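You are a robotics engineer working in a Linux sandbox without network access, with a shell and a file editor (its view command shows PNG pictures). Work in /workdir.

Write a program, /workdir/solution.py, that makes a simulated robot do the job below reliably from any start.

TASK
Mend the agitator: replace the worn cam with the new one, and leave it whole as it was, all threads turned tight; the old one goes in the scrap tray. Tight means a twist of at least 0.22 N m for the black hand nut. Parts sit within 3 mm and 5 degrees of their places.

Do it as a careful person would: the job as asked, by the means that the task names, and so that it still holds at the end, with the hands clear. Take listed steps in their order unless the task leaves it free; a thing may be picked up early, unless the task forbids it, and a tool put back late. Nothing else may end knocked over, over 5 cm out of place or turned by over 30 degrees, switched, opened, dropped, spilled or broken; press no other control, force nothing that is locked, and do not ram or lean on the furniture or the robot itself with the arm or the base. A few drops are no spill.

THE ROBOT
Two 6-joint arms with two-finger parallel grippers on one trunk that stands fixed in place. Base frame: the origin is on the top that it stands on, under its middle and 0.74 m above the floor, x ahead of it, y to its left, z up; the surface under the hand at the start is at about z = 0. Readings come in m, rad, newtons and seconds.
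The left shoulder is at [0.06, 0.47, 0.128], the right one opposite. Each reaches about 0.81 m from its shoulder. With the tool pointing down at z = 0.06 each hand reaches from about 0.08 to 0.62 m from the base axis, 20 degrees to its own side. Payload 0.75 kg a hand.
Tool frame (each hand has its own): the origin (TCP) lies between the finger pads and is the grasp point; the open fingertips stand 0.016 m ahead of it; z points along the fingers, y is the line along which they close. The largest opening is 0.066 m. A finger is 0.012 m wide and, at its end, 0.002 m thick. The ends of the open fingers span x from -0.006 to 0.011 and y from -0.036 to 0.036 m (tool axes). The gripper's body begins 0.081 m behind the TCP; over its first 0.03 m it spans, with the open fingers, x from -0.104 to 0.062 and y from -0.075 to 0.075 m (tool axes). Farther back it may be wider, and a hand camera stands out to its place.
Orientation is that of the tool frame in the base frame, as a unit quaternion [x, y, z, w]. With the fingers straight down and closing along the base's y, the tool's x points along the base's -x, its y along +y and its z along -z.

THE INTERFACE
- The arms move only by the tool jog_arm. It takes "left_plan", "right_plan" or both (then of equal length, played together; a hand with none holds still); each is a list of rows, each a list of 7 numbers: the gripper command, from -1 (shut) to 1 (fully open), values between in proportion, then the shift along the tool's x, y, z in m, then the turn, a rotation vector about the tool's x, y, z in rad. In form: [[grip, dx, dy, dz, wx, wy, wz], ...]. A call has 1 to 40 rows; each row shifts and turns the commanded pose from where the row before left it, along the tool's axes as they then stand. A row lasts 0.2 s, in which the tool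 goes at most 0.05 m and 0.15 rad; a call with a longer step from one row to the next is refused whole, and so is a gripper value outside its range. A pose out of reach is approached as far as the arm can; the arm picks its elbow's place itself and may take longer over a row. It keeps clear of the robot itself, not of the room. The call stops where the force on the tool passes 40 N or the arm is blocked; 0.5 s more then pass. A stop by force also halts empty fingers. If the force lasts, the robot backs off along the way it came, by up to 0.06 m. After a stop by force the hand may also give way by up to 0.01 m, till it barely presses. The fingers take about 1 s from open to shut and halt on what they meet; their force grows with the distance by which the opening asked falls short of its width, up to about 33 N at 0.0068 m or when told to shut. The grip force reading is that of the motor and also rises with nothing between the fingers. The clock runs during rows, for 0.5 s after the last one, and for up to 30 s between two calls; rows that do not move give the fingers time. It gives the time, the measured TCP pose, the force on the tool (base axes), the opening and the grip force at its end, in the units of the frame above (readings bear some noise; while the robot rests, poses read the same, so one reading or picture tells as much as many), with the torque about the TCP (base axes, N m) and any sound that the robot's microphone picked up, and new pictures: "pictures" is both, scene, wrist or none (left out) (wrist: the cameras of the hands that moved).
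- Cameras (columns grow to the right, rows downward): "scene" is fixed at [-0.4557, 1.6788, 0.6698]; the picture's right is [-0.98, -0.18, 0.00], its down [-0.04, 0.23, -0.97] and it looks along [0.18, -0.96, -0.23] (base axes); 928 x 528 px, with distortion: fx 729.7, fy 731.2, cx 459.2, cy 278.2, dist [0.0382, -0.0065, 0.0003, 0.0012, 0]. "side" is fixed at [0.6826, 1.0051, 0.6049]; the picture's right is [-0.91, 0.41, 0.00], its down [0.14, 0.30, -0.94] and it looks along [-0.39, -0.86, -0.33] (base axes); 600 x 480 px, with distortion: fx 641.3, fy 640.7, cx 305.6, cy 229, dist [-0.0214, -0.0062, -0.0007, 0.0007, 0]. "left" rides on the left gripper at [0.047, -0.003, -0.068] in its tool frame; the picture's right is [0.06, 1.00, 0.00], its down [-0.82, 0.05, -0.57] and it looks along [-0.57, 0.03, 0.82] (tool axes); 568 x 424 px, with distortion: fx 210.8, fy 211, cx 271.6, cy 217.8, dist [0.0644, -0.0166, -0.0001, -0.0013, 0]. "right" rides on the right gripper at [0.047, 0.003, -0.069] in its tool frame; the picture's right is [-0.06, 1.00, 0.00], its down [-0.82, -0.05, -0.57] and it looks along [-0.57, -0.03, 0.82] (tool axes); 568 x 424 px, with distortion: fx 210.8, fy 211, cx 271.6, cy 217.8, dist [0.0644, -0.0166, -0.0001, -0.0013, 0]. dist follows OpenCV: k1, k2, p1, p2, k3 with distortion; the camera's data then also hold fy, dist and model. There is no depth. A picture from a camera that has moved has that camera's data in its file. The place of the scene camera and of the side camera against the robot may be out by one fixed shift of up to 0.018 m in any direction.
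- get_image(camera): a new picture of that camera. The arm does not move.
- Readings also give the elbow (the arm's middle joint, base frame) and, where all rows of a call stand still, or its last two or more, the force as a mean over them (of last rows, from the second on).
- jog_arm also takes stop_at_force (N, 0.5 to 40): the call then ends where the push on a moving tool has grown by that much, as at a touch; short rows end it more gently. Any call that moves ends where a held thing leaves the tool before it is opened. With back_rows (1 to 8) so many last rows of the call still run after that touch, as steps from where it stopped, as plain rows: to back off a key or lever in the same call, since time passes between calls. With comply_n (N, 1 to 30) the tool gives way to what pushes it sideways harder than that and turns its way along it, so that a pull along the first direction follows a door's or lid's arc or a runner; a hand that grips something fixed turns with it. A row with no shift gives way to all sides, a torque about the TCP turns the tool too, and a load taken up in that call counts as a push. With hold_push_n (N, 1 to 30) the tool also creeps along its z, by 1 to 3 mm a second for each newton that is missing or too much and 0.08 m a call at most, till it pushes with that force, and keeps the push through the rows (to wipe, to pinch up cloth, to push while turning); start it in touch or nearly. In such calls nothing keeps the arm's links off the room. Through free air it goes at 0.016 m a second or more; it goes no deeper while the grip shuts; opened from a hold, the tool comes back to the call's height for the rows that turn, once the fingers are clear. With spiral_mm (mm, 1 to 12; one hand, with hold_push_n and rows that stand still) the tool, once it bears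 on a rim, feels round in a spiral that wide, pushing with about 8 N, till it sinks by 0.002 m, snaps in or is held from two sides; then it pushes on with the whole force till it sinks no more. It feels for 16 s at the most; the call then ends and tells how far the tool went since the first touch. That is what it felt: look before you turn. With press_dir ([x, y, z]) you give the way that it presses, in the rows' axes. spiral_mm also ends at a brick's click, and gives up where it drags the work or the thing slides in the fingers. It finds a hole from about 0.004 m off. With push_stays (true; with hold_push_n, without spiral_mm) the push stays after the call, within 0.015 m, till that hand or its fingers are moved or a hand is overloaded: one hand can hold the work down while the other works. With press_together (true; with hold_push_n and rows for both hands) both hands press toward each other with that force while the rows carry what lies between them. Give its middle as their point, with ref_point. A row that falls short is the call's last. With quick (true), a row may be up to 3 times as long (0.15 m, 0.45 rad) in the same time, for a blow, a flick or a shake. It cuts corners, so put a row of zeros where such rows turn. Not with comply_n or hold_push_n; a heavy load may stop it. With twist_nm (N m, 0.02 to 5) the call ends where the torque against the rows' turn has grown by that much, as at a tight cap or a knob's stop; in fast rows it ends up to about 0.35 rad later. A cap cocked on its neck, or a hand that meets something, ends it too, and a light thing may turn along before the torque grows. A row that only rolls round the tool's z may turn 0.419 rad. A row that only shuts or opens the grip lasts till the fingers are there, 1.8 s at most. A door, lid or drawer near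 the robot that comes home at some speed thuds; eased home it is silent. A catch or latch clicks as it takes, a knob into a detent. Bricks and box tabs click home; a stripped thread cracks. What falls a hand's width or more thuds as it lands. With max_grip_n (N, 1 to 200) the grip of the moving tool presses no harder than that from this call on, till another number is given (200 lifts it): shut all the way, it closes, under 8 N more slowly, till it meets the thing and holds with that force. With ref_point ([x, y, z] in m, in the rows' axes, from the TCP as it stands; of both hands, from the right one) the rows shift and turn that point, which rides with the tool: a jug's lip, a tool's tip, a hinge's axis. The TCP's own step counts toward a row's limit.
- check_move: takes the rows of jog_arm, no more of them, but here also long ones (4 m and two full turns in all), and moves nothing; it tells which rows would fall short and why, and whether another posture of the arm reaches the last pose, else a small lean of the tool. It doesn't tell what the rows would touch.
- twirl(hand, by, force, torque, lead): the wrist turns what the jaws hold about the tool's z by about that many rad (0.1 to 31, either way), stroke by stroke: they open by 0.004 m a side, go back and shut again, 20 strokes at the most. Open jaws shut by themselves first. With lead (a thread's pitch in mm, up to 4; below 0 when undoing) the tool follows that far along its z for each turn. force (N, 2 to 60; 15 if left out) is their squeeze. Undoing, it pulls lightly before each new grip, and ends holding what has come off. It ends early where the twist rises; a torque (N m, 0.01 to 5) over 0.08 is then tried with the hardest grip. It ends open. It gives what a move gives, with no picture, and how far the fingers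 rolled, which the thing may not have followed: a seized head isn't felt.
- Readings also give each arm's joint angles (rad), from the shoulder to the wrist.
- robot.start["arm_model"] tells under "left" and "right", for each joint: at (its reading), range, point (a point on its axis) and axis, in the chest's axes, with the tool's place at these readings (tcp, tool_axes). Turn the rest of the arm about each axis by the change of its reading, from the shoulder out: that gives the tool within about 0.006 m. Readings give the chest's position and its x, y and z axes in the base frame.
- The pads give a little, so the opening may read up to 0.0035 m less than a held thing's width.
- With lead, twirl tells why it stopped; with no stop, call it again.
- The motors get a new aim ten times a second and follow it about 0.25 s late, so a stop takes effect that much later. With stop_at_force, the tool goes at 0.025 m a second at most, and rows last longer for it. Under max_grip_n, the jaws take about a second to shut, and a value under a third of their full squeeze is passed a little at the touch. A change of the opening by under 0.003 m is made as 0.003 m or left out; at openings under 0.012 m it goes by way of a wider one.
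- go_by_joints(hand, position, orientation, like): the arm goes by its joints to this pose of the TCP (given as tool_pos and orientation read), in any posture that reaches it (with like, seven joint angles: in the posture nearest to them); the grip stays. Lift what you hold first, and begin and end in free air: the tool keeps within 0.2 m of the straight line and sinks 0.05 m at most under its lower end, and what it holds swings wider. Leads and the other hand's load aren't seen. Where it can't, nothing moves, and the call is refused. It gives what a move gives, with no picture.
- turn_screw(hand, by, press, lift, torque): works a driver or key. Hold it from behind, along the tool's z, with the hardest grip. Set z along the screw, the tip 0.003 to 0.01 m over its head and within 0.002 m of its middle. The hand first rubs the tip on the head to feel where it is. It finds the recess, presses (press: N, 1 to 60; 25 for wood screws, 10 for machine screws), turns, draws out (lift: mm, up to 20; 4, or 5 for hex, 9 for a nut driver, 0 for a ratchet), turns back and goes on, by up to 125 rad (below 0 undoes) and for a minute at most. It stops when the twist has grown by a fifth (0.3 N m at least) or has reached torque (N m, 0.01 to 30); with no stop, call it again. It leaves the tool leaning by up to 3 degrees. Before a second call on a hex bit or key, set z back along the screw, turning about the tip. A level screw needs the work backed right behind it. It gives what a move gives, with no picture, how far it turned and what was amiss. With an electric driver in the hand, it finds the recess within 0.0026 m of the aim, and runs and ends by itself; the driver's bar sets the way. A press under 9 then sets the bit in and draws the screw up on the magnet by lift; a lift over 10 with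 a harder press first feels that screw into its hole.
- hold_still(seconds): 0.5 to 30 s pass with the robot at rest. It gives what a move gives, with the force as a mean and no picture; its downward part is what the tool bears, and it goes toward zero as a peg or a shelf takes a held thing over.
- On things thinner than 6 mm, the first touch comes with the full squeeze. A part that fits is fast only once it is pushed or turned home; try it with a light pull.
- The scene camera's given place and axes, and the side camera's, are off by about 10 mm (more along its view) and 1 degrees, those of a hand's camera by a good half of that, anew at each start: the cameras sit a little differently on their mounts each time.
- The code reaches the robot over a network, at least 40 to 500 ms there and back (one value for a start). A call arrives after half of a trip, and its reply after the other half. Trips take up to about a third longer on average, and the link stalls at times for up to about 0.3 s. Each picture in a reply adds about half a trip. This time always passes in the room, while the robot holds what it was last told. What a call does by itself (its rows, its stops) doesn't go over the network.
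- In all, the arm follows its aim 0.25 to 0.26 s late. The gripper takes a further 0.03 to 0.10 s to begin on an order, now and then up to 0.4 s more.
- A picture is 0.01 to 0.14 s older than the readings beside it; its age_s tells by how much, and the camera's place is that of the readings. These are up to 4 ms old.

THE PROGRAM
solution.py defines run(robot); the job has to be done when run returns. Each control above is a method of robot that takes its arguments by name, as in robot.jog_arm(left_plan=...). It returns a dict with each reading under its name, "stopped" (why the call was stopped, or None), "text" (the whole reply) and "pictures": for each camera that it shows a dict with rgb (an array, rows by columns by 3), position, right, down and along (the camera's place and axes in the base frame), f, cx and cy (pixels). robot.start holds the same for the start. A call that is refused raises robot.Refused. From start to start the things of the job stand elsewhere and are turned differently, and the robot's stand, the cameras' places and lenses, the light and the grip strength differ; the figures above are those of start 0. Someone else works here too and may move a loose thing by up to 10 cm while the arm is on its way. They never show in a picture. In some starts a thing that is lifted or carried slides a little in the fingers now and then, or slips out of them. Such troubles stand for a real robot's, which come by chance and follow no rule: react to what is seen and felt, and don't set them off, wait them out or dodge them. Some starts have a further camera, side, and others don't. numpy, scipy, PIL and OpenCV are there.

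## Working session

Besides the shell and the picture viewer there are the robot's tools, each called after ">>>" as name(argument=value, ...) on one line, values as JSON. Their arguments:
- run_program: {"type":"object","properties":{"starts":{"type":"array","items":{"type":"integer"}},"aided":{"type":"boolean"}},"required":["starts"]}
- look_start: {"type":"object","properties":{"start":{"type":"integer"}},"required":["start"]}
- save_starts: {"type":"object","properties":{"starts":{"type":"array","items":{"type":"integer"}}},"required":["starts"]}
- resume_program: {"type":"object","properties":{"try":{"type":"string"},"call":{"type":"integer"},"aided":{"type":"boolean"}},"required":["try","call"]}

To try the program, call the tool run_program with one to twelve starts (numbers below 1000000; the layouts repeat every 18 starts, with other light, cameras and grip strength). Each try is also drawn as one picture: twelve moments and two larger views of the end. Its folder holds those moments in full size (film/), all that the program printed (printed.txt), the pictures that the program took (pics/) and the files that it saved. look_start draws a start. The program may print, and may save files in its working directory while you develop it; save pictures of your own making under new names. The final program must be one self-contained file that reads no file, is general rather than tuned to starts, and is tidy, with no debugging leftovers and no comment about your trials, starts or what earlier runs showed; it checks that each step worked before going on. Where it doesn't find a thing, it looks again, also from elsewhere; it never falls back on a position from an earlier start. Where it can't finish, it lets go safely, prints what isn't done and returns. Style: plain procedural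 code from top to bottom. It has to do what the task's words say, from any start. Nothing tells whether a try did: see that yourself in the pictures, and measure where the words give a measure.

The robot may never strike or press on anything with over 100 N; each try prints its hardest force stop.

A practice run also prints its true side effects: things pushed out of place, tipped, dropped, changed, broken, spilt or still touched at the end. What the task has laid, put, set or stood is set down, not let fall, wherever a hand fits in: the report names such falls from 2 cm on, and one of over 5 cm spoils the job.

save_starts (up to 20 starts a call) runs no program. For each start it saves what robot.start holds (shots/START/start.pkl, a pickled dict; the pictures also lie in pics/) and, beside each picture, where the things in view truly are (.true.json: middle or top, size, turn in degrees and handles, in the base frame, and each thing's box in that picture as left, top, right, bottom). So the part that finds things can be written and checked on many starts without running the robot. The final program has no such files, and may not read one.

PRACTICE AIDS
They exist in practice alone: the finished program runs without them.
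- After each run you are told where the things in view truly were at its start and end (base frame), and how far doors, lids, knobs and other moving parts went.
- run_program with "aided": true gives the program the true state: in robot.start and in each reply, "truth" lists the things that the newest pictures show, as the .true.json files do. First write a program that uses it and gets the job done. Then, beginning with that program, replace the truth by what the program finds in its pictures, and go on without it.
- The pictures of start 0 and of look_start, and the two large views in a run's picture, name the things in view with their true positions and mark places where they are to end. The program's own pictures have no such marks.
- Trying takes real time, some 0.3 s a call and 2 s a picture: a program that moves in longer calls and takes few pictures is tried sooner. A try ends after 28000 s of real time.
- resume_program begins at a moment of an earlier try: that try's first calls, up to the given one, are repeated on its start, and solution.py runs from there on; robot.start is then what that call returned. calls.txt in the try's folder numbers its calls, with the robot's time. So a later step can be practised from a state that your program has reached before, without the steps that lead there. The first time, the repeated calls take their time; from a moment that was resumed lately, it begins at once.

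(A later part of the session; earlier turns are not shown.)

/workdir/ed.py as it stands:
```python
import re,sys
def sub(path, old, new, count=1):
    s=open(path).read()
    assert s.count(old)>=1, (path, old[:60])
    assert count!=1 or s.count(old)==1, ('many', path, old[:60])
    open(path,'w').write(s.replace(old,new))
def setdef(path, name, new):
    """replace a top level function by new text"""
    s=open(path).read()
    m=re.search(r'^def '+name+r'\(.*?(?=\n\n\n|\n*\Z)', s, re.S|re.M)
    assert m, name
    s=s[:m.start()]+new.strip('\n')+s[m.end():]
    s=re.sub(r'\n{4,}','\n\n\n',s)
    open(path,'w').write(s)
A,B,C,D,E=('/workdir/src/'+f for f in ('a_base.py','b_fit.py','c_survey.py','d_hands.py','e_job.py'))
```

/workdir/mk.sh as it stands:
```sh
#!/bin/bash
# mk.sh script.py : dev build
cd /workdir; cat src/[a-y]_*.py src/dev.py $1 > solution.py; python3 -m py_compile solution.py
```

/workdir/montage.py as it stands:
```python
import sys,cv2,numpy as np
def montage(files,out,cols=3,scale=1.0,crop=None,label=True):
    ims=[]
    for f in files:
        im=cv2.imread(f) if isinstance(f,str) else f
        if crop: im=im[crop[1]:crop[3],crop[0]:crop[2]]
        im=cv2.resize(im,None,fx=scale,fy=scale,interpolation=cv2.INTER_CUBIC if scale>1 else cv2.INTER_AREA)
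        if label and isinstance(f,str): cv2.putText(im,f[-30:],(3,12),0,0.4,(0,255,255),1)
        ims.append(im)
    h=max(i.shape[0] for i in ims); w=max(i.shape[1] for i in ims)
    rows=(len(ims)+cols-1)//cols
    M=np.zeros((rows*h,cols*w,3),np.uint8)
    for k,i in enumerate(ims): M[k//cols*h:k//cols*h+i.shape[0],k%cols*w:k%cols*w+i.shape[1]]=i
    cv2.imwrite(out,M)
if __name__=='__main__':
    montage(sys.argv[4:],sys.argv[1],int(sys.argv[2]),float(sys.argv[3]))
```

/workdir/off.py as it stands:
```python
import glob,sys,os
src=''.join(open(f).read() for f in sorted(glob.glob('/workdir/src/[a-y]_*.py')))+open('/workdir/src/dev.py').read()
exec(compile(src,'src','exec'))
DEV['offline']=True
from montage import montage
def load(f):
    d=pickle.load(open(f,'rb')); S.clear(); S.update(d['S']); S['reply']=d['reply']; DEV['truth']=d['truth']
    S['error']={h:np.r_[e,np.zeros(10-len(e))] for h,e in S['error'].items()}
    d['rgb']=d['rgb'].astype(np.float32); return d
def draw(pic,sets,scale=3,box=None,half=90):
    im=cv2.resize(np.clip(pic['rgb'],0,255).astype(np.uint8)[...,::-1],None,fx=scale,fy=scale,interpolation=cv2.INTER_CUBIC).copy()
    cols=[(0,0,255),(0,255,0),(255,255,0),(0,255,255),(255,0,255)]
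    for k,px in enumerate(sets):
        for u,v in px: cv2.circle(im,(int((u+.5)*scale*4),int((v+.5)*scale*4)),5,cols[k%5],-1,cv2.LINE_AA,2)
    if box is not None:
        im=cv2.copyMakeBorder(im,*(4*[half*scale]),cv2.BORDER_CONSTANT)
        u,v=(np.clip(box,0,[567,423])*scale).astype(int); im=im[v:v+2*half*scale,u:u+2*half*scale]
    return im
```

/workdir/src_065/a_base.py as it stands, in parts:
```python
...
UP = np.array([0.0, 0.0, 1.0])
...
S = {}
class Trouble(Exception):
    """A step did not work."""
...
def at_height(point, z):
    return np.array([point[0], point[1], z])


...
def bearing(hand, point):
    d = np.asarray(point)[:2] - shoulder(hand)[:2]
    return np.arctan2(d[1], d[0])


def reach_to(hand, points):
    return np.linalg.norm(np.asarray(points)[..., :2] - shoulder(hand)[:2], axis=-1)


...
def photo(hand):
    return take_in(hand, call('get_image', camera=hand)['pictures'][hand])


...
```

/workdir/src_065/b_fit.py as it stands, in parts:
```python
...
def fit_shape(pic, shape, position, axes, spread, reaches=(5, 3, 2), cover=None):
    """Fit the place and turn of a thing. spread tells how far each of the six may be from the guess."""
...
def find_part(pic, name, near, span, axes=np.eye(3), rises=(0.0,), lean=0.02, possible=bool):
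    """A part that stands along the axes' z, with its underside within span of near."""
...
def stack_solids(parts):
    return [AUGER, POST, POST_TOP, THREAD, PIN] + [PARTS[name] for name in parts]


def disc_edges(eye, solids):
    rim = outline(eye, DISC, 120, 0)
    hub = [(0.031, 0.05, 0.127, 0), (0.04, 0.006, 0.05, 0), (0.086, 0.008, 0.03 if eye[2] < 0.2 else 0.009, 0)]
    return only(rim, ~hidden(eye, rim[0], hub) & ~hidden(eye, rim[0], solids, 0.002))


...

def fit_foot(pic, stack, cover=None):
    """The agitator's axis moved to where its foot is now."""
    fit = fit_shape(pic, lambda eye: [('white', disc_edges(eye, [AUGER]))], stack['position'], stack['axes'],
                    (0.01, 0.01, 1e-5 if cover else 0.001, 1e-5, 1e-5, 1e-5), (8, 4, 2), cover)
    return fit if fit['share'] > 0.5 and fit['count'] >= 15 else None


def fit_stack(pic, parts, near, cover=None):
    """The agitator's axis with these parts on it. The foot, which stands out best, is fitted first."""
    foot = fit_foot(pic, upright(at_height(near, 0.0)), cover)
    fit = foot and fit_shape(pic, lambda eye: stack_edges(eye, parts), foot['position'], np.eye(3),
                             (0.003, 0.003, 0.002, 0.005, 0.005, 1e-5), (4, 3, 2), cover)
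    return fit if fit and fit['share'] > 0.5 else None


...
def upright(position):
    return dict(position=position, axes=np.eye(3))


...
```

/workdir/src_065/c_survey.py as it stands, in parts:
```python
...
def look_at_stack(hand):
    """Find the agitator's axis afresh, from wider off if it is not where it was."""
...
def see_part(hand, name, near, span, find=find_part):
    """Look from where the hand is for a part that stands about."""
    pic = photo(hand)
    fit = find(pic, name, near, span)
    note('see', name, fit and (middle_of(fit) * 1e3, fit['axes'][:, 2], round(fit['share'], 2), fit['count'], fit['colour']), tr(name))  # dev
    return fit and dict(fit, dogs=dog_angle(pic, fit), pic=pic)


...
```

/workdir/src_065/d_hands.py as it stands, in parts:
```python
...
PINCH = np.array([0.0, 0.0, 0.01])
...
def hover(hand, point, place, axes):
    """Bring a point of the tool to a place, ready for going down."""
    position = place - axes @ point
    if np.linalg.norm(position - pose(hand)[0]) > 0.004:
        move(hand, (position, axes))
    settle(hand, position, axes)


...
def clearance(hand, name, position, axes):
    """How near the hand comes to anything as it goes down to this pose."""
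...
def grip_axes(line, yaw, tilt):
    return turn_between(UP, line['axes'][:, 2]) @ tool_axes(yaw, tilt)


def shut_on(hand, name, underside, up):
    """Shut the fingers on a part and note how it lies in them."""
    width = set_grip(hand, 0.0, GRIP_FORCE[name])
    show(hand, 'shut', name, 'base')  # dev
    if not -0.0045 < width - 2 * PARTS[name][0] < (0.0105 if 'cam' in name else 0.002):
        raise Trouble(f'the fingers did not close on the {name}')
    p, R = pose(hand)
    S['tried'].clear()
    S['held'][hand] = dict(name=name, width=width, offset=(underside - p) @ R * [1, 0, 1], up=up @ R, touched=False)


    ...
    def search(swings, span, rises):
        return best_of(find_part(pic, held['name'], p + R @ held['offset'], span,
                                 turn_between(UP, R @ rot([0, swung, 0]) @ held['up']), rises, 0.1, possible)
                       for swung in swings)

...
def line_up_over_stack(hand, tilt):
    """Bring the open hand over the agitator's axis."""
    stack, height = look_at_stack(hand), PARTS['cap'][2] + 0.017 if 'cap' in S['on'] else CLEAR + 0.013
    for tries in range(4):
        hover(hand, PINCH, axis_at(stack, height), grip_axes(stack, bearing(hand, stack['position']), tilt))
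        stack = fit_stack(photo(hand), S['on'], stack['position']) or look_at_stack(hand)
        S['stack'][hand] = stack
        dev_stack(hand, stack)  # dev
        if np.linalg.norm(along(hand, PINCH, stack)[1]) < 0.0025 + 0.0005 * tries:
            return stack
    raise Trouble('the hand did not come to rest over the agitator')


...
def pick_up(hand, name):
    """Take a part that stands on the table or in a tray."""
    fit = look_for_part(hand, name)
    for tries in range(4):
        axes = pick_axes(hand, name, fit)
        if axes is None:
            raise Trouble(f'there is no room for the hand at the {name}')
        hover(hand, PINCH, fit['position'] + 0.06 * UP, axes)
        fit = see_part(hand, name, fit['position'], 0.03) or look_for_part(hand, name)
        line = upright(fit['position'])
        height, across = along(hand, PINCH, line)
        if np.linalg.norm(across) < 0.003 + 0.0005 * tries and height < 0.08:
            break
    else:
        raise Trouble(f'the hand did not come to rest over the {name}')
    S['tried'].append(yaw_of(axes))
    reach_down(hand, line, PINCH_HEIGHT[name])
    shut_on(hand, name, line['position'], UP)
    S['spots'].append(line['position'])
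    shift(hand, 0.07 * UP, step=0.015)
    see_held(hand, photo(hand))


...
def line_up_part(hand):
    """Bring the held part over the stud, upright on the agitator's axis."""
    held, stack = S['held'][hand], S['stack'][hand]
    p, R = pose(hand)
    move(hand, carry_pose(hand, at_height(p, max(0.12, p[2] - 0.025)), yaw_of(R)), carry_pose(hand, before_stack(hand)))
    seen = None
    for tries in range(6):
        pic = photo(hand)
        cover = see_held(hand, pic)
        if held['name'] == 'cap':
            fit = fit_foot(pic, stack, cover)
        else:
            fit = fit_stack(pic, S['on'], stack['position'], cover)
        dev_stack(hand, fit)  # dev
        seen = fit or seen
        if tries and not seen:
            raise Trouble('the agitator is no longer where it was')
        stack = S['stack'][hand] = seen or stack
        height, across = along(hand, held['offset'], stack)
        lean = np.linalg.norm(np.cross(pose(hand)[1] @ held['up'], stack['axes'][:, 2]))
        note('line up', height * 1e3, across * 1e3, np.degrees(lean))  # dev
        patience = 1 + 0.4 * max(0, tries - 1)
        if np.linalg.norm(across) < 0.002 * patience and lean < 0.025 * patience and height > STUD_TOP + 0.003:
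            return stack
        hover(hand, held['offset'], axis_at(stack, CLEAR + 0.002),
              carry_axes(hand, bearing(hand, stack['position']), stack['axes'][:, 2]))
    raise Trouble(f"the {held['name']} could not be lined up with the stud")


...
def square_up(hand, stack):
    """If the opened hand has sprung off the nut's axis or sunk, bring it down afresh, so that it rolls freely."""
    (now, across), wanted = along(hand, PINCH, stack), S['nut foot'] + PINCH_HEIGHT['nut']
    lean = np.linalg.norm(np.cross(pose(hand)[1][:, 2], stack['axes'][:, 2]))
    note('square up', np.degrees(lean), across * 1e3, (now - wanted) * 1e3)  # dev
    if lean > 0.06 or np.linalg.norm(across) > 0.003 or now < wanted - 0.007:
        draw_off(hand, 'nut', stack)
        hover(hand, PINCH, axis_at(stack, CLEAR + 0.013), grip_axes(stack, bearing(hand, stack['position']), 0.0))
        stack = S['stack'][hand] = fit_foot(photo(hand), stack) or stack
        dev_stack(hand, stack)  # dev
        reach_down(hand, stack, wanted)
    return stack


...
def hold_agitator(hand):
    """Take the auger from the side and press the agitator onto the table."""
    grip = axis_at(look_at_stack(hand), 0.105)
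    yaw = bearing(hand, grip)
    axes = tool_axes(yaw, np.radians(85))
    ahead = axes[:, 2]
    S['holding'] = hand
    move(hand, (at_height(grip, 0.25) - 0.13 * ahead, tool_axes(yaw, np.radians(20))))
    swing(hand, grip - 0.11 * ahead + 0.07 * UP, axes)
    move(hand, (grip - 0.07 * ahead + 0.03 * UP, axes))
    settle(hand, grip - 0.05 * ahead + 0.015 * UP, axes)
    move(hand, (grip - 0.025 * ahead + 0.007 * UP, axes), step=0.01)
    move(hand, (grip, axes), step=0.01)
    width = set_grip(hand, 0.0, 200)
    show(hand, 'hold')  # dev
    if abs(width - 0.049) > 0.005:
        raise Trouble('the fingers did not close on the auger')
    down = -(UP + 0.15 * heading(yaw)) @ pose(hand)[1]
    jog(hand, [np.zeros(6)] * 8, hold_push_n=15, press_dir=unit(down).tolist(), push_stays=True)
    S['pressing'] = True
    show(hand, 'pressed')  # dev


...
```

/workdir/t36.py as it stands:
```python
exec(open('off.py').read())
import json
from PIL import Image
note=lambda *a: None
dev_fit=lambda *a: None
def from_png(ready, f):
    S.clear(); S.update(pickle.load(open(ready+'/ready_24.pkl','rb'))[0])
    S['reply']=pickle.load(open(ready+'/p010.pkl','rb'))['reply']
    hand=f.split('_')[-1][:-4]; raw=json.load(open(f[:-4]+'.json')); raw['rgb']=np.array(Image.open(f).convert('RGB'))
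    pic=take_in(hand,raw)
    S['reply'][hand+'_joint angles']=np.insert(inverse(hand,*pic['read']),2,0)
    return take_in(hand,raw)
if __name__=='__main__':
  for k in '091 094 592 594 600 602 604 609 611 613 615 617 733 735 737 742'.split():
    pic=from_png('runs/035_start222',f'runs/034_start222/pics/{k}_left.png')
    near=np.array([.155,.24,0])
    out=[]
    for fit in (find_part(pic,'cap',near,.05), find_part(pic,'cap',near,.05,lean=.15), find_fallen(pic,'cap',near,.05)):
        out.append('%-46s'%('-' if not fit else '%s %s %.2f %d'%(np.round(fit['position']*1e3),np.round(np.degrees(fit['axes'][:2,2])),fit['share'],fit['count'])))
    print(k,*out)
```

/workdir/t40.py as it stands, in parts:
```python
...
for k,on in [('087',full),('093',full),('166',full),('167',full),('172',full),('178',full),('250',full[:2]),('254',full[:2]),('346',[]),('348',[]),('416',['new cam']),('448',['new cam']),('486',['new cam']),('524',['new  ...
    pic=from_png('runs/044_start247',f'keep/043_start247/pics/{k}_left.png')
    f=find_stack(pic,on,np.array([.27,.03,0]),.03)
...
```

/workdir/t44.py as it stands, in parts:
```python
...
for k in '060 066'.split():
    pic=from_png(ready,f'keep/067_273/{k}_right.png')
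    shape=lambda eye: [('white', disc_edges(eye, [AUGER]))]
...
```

View /workdir/m.png

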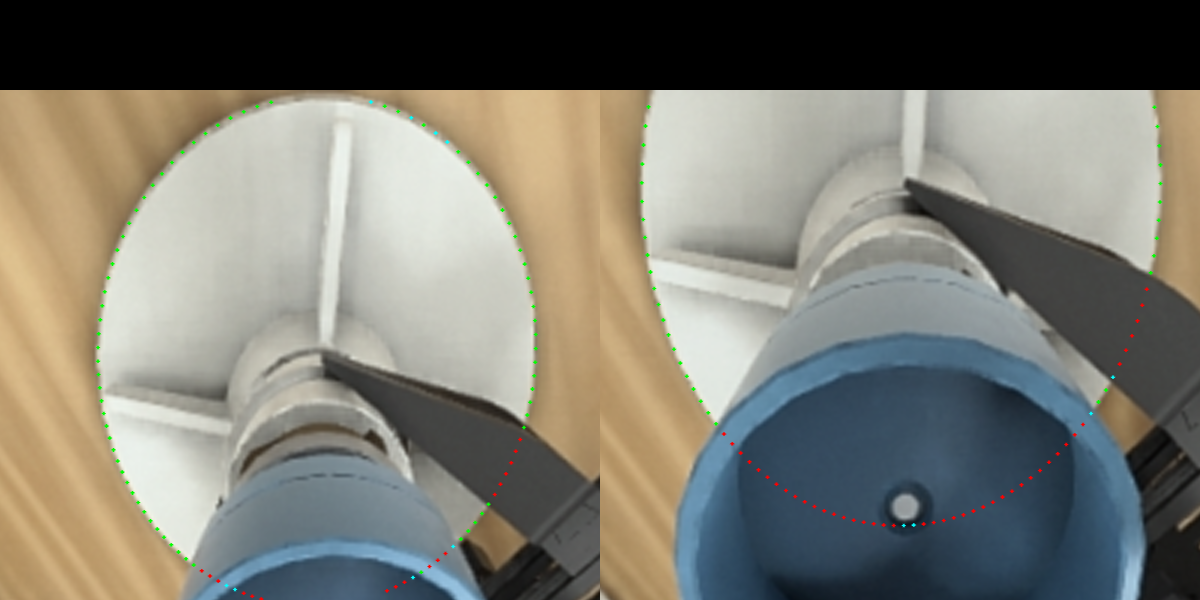

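```bash
cd /workdir && python3 - <<'E'
exec(open('/workdir/ed.py').read())
setdef(B,'fit_foot','''
def fit_foot(pic, parts, stack, cover=None):
    """The agitator's axis moved to where its foot is now; the parts on it hide some of the foot."""
    solids = stack_solids(parts)
    fit = fit_shape(pic, lambda eye: [('white', disc_edges(eye, solids))], stack['position'], stack['axes'],
                    (0.01, 0.01, 1e-5 if cover else 0.001, 1e-5, 1e-5, 1e-5), (8, 4, 2), cover)
    return fit if fit['share'] > 0.5 and fit['count'] >= 15 else None
''')
sub(B,"foot = fit_foot(pic, upright(at_height(near, 0.0)), cover)","foot = fit_foot(pic, parts, upright(at_height(near, 0.0)), cover)")
sub(D,"fit = fit_foot(pic, stack, cover)","fit = fit_foot(pic, S['on'], stack, cover)")
sub(D,"fit_foot(photo(hand), stack) or stack","fit_foot(photo(hand), S['on'], stack) or stack")
sub(D,'''        stack = fit_stack(photo(hand), S['on'], stack['position']) or look_at_stack(hand)
        S['stack'][hand] = stack
''','''        pic = photo(hand)
        stack = fit_stack(pic, S['on'], stack['position']) or fit_foot(pic, S['on'], stack) or look_at_stack(hand)
        S['stack'][hand] = stack
''')
E
python3 - <<'E'
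import re,glob,numpy as np,collections
W=collections.defaultdict(list); H=collections.defaultdict(list); SE=collections.defaultdict(list); M=[]
for f in glob.glob('/workdir/runs/0[2-6]*/dbg.txt'):
    if int(f.split('/')[3][:3])<28: continue
    for l in open(f):
        m=re.search(r'\] (shut|hold) .* w ([\d.]+) ([\d.]+) ?([a-z ]*)',l)
        if m: W[m[4] or m[1]].append(float(m[2]))
        m=re.search(r'\] held ([a-z ]+) \[.*?\] \[.*?\] ([\d.]+) (\d+)',l)
        if m: H[m[1]].append((float(m[2]),int(m[3])))
        m=re.search(r'\] see ([a-z ]+) \(array.*float64\(([\d.]+)\), (\d+)',l)
        if m: SE[m[1]].append((float(m[2]),int(m[3])))
        m=re.search(r'\] mount .*\] ([\d.]+) ([\d.]+)$',l)
        if m: M.append((float(m[1]),float(m[2])))
np.set_printoptions(precision=2,suppress=True,linewidth=200)
for k,v in W.items(): print('width',k,len(v),np.percentile(v,[0,1,5,50,95,99,100]))
for k,v in H.items(): print('held',k,len(v),np.percentile(v,[0,1,5,50],axis=0).T.ravel())
for k,v in SE.items(): print('see',k,len(v),np.percentile(v,[0,1,5,50],axis=0).T.ravel())
print('mount',len(M),np.percentile(M,[0,1,50,99,100],axis=0).T.ravel())
E
cat runs/067_start275/calls.txt | awk '$4!="jog_arm"{printf "%s:%s ", $1, substr($4,1,2)}' | cut -c1-2500; ls keep/067_275 | grep png | tr '\n' ' ' | sed 's/_right.png/r/g; s/_left.png/l/g'
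```

```text
width hold 216 [45.1  45.34 46.48 47.5  48.1  48.8  48.8 ]
width shut 269 [31.2  31.2  31.4  32.6  53.22 55.1  55.1 ]
width cap 208 [ 0.   52.4  52.5  53.55 55.1  55.2  55.3 ]
width nut 1114 [31.1 31.3 31.3 31.6 32.9 33.  33.1]
width ring 156 [44.6 44.7 44.8 45.5 47.  47.1 47.2]
width worn cam 73 [39.2  39.2  39.86 43.   46.54 46.8  46.8 ]
width new cam 300 [39.1  39.3  40.29 41.   51.5  51.5  51.6 ]
held cap 396 [ 0.51  0.6   0.65  0.79 41.   49.95 59.   83.  ]
held nut 385 [ 0.59  0.62  0.66  0.74 60.   69.84 73.   87.  ]
held ring 390 [ 0.56  0.59  0.62  0.71 62.   68.   75.   89.  ]
held worn cam 166 [ 0.54  0.55  0.61  0.68 60.   63.6  69.25 89.  ]
held new cam 297 [ 0.5   0.53  0.56  0.65 37.   54.64 62.8  85.  ]
see cap 594 [ 0.67  0.75  0.8   0.91 33.   73.86 81.   96.  ]
see nut 367 [  0.57   0.6    0.64   0.83  68.    71.    77.   101.  ]
see ring 368 [  0.77   0.79   0.81   0.86  95.    97.67 102.   109.  ]
see worn cam 83 [  0.81   0.82   0.83   0.87 109.   109.   111.   115.  ]
see new cam 390 [  0.51   0.58   0.64   0.82  49.    55.89  64.45 110.  ]
mount 980 [  0.06   0.06   0.09   0.16   0.19  75.8   86.   102.   112.42 113.67]
4:ge 6:ge 8:ge 10:ge 12:ge 15:ge 17:ge 19:ge 21:ge 23:ge 26:ge 28:go 37:ge 39:ge 44:ge 60:ge 61:ch 68:ge 71:ge 73:ge 76:ge 127:ge 128:ch 135:ge 138:ge 140:ge 143:ge 165:ge 166:ch 193:ge 194:ge 198:go 200:ge 202:ge 203:ch 207:ge 209:go 218:ge 220:ge 222:ge 226:ge 254:ge 256:ge 257:ch 264:ge 266:ge 271:go 273:ge 275:ge 277:ge 279:ge 280:ch 285:ge 294:ge 296:ge 300:ge 340:ge 343:ge 344:ge 346:ge 351:ge 379:ge 381:ge 382:ge 385:ge 387:go 397:ge 398:ge 401:ge 403:ge 405:ge 407:ge 408:ch 412:ge 421:ge 423:ge 428:ge 456:ge 459:ge 461:ge 463:ge 465:ge 466:ch 470:ge 472:ge 474:ge 475:ch 482:ge 483:ge 487:go 489:ge 491:ge 492:ch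 495:ge 497:go 507:ge 509:ge 511:ge 513:ge 514:ch 521:ge 522:ge 526:go 528:ge 530:ge 531:ch 534:ge 536:go 546:ge 548:ge 550:ge 552:ge 553:ch 562:go 565:ge 566:ge 568:ge 570:ge 571:ch 574:ge 576:go 585:ge 587:ge 589:ge 591:ge 592:ch 602:go 605:ge 606:ge 608:ge 610:ge 611:ch 614:ge 616:go 625:ge 627:ge 629:ge 631:ge 632:ch 637:ge 647:ge 649:ge 654:ge 733:ge 736:ge 738:ge 740:ge 742:ge 743:ch 748:ge 758:ge 760:ge 765:ge 789:ge 794:go 796:ge 
000l 000r 000_scene.png 000_side.png 005l 007l 009l 012l 014l 018r 020r 023r 025r 027r 031l 045r 048r 054r 073r 082r 086r 088r 092r 153r 162r 166r 168r 171r 195r 225r 226r 233r 235r 241l 253r 255r 257r 262r 291r 293r 302r 304r 312l 314l 316l 318l 324l 334l 336l 340l 382l 385r 386r 388r 394r 423r 425r 426r 429l 442r 443r 446r 448r 450r 452r 457r 467r 469r 474r 503r 506r 508r 510r 512r 518r 520r 522r 530r 531r 537r 539r 544l 556r 558r 560r 562r 571r 572r 578r 580r 584l 597r 599r 601r 603r 617r 618r 620r 622r 626l 637r 639r 641r 643r 658r 659r 661r 663r 667l 679r 681r 683r 685r 691r 701r 703r 708r 790r 793r 796r 798r 800r 806r 816r 818r 823r 848r 855r 
```

```bash
cd /workdir && P=keep/067_275; python3 montage.py m.png 4 0.6 $P/166_right.png $P/512_right.png $P/522_right.png $P/539_right.png $P/562_right.png $P/580_right.png $P/603_right.png $P/622_right.png $P/643_right.png $P/663_right.png $P/685_right.png $P/691_right.png; cat > t46.py <<'E'
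exec(open('t36.py').read().split("if __name__")[0])
for k in '166 510 512 518 522 539 562 580 603 622 643 663 685 691'.split():
    pic=from_png('runs/068_start275',f'keep/067_275/{k}_right.png')
    S['stack']['right']=upright(np.array([.18,-.125,0]))
    p,R=pic['tool']
    fit=find_part(pic,'nut',at_height(p,0),.12)
    if not fit: print(k,p*1e3); continue
    axes=grip_axes(upright(fit['position']),bearing('right',fit['position']),0); pos=fit['position']+.016*UP-axes@PINCH
    print(k,p*1e3,fit['position']*1e3,'clear %.1f reach %.0f'%(clearance('right','nut',pos,axes)*1e3,reach_to('right',pos)*1e3))
E
python3 t46.py
```

```text
166 [  43.82 -280.01  300.9 ] [ 142.13 -272.51   -0.53] clear 21.2 reach 214
510 [ 135.23 -285.04  259.66] [ 142.48 -271.97    1.1 ] clear 20.6 reach 215
512 [ 119.47 -329.05  237.27] [ 142.68 -271.19   -2.34] clear 19.8 reach 215
518 [ 143.59 -270.77   67.28] [  47.23 -294.77   -1.1 ] clear 30.9 reach 176
522 [  49.4  -339.25  241.48] [  47.6  -295.48   -1.14] clear 30.9 reach 175
539 [  51.35 -339.29  233.67] [  47.69 -295.02   -1.04] clear 31.0 reach 175
562 [  50.45 -339.93  235.25] [  47.53 -295.28   -1.22] clear 30.8 reach 175
580 [  50.37 -342.82  235.74] [  47.52 -295.31   -1.38] clear 30.6 reach 175
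603 [  50.73 -341.09  235.7 ] [  47.67 -295.26   -1.16] clear 30.8 reach 175
622 [  50.7  -341.64  235.65] [  47.78 -295.26   -1.1 ] clear 30.9 reach 175
643 [  50.69 -342.71  235.22] [  47.47 -295.24   -1.07] clear 30.9 reach 175
663 [  50.68 -342.28  233.74] [  47.29 -295.27   -1.4 ] clear 30.6 reach 175
685 [  51.15 -340.97  234.5 ] [  47.64 -295.3    -0.81] clear 31.2 reach 175
691 [  48.68 -295.66   68.37] [  48.7  -295.27   -0.31] clear 31.7 reach 175
```

View /workdir/m.png

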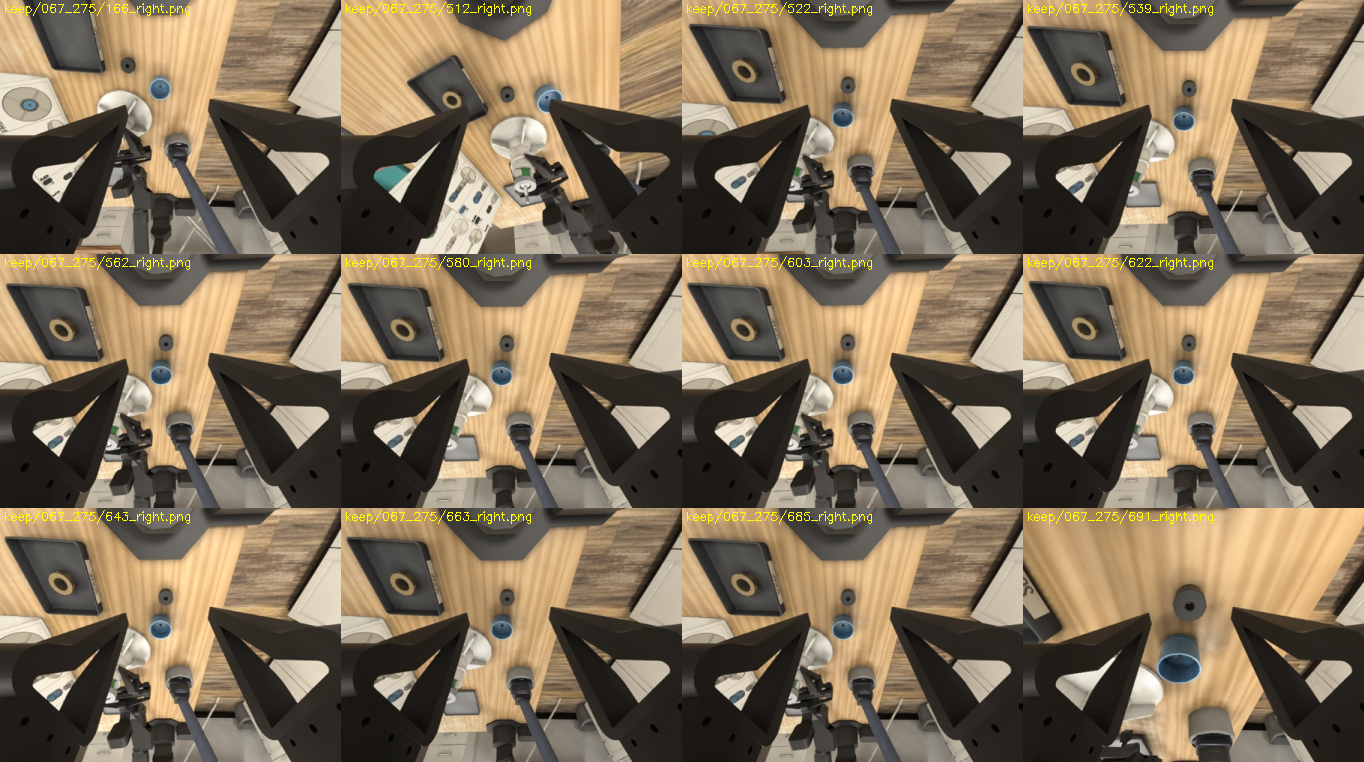

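```bash
cd /workdir && python3 - <<'E'
exec(open('/workdir/ed.py').read())
sub(D,'''        if axes is None:
            raise Trouble(f'there is no room for the hand at the {name}')
        hover(''','''        if axes is None:
            S['tried'].append(bearing(hand, fit['position']))
            raise Trouble(f'there is no room for the hand at the {name}')
        hover(''')
sub(D,"if not -0.0045 < width","if not -0.0055 < width")
sub(D,"if abs(width - 0.049) > 0.005:","if abs(width - 0.048) > 0.006:")
E
grep -n "tried" src/*.py | cut -c1-170; python3 - <<'E'
import re,glob,collections
C=collections.Counter()
for f in glob.glob('/workdir/runs/0[3-6]*/dbg.txt'):
    prev=''
    for l in open(f):
        m=re.search(r'\] (see [a-z ]+|stack [a-z]+|seated [a-z ]+) None',l)
        if m: C[(m[1],'after '+re.sub(r'^\[.*?\] +','',prev).split()[0], f.split('/')[3] if 'settle' in prev or 'stack' in m[1] or 'seated' in m[1] else '')]+=1
        prev=l
for k,v in sorted(C.items()): print(k,v)
E
```

```text
src/d_hands.py:158:    S['tried'].clear()
src/d_hands.py:272:            S['tried'].append(bearing(hand, fit['position']))
src/d_hands.py:282:    S['tried'].append(yaw_of(axes))
src/d_hands.py:447:        return -2 * (crowd * np.exp(-2j * yaw)).real + sum(0.6 * np.cos(yaw - tried) ** 8 for tried in S['tried'])
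src/d_hands.py:461:    S['tried'].append(yaw_of(axes))
src/d_hands.py:475:        free = left_as.any() or not (S['tried'] or abs(crowding(fit['pic'], fit)) > 0.08)
src/d_hands.py:528:    """Undo the nut stroke by stroke till it comes up. One that may be loose already is tried first, as it can bind."""
src/e_job.py:155:    S.update({'nut foot': PARTS['nut'][1]}, spots=[], tried=[], snapped=False, done=0)
('see cap', 'after opened', '') 2
('see cap', 'after see', '') 1
('see cap', 'after settle', '040_start157') 1
('see new cam', 'after creep', '') 2
('see new cam', 'after see', '') 3
('see new cam', 'after settle', '033_start209') 1
('see new cam', 'after settle', '058_start176') 1
('see new cam', 'after settle', '063_start182') 1
('see new cam', 'after settle', '063_start190') 1
('see new cam', 'after settle', '066_start79') 1
('see nut', 'after settle', '058_start174') 1
('see nut', 'after settle', '058_start178') 1
('see nut', 'after settle', '063_start189') 1
('see ring', 'after settle', '033_start202') 1
('see ring', 'after settle', '042_start169') 1
('see ring', 'after settle', '042_start234') 1
('see ring', 'after settle', '058_start175') 1
('see ring', 'after settle', '063_start183') 1
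('see ring', 'after settle', '066_start269') 1
```

```bash
cd /workdir && python3 - <<'E'
import re,glob
for f in sorted(glob.glob('/workdir/runs/0[4-6]*/dbg.txt')):
    L=open(f).read().split('\n'); last=''
    for i,l in enumerate(L):
        if re.search(r'\] see [a-z ]+ None',l) and 'settle' in L[i-1]:
            print(f.split('/')[3], last[-36:], '->', l[-36:])
        if re.search(r'\] see [a-z ]+ \(',l): last=l
E
./mk.sh none.py
```

```text
040_start157 loat32)) cap:[126, 117, 20] y97 t180 -> cap None cap:[100, 180, 20] y99 t180
042_start169 =float32)) ring:[70, 250, 6] y-88 t0 ->  ring None ring:[61, 310, 6] y-89 t0
042_start234 loat32)) ring:[109, -241, 6] y-46 t0 -> ring None ring:[57, -177, 6] y-44 t0
058_start174 float32)) nut:[18, -179, 11] y178 t0 -> e nut None nut:[5, -251, 11] y179 t0
058_start175 float32)) ring:[55, 174, 6] y-111 t0 -> ring None ring:[56, 117, 6] y-111 t0
058_start176 t32)) new cam:[295, 285, 16] y-90 t0 ->  None new cam:[279, 230, 16] y-91 t0
058_start178 float32)) nut:[-13, 185, 11] y151 t0 ->  nut None nut:[-93, 240, 11] y153 t0
063_start182 t32)) new cam:[295, 285, 16] y-90 t0 ->  None new cam:[316, 196, 16] y-89 t0
063_start183 loat32)) ring:[112, -218, 6] y-67 t0 -> ring None ring:[42, -193, 6] y-67 t0
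063_start189 oat32)) nut:[145, -220, 11] y-146 t0 -> ut None nut:[170, -279, 11] y-150 t0
063_start190 t32)) new cam:[295, 285, 16] y-90 t0 ->  None new cam:[270, 234, 16] y-91 t0
066_start269 =float32)) ring:[74, 169, 6] y-86 t0 -> ring None ring:[126, 247, 6] y-82 t0
066_start79 t32)) new cam:[195, 285, 16] y-90 t0 ->  None new cam:[175, 228, 16] y-88 t0
```

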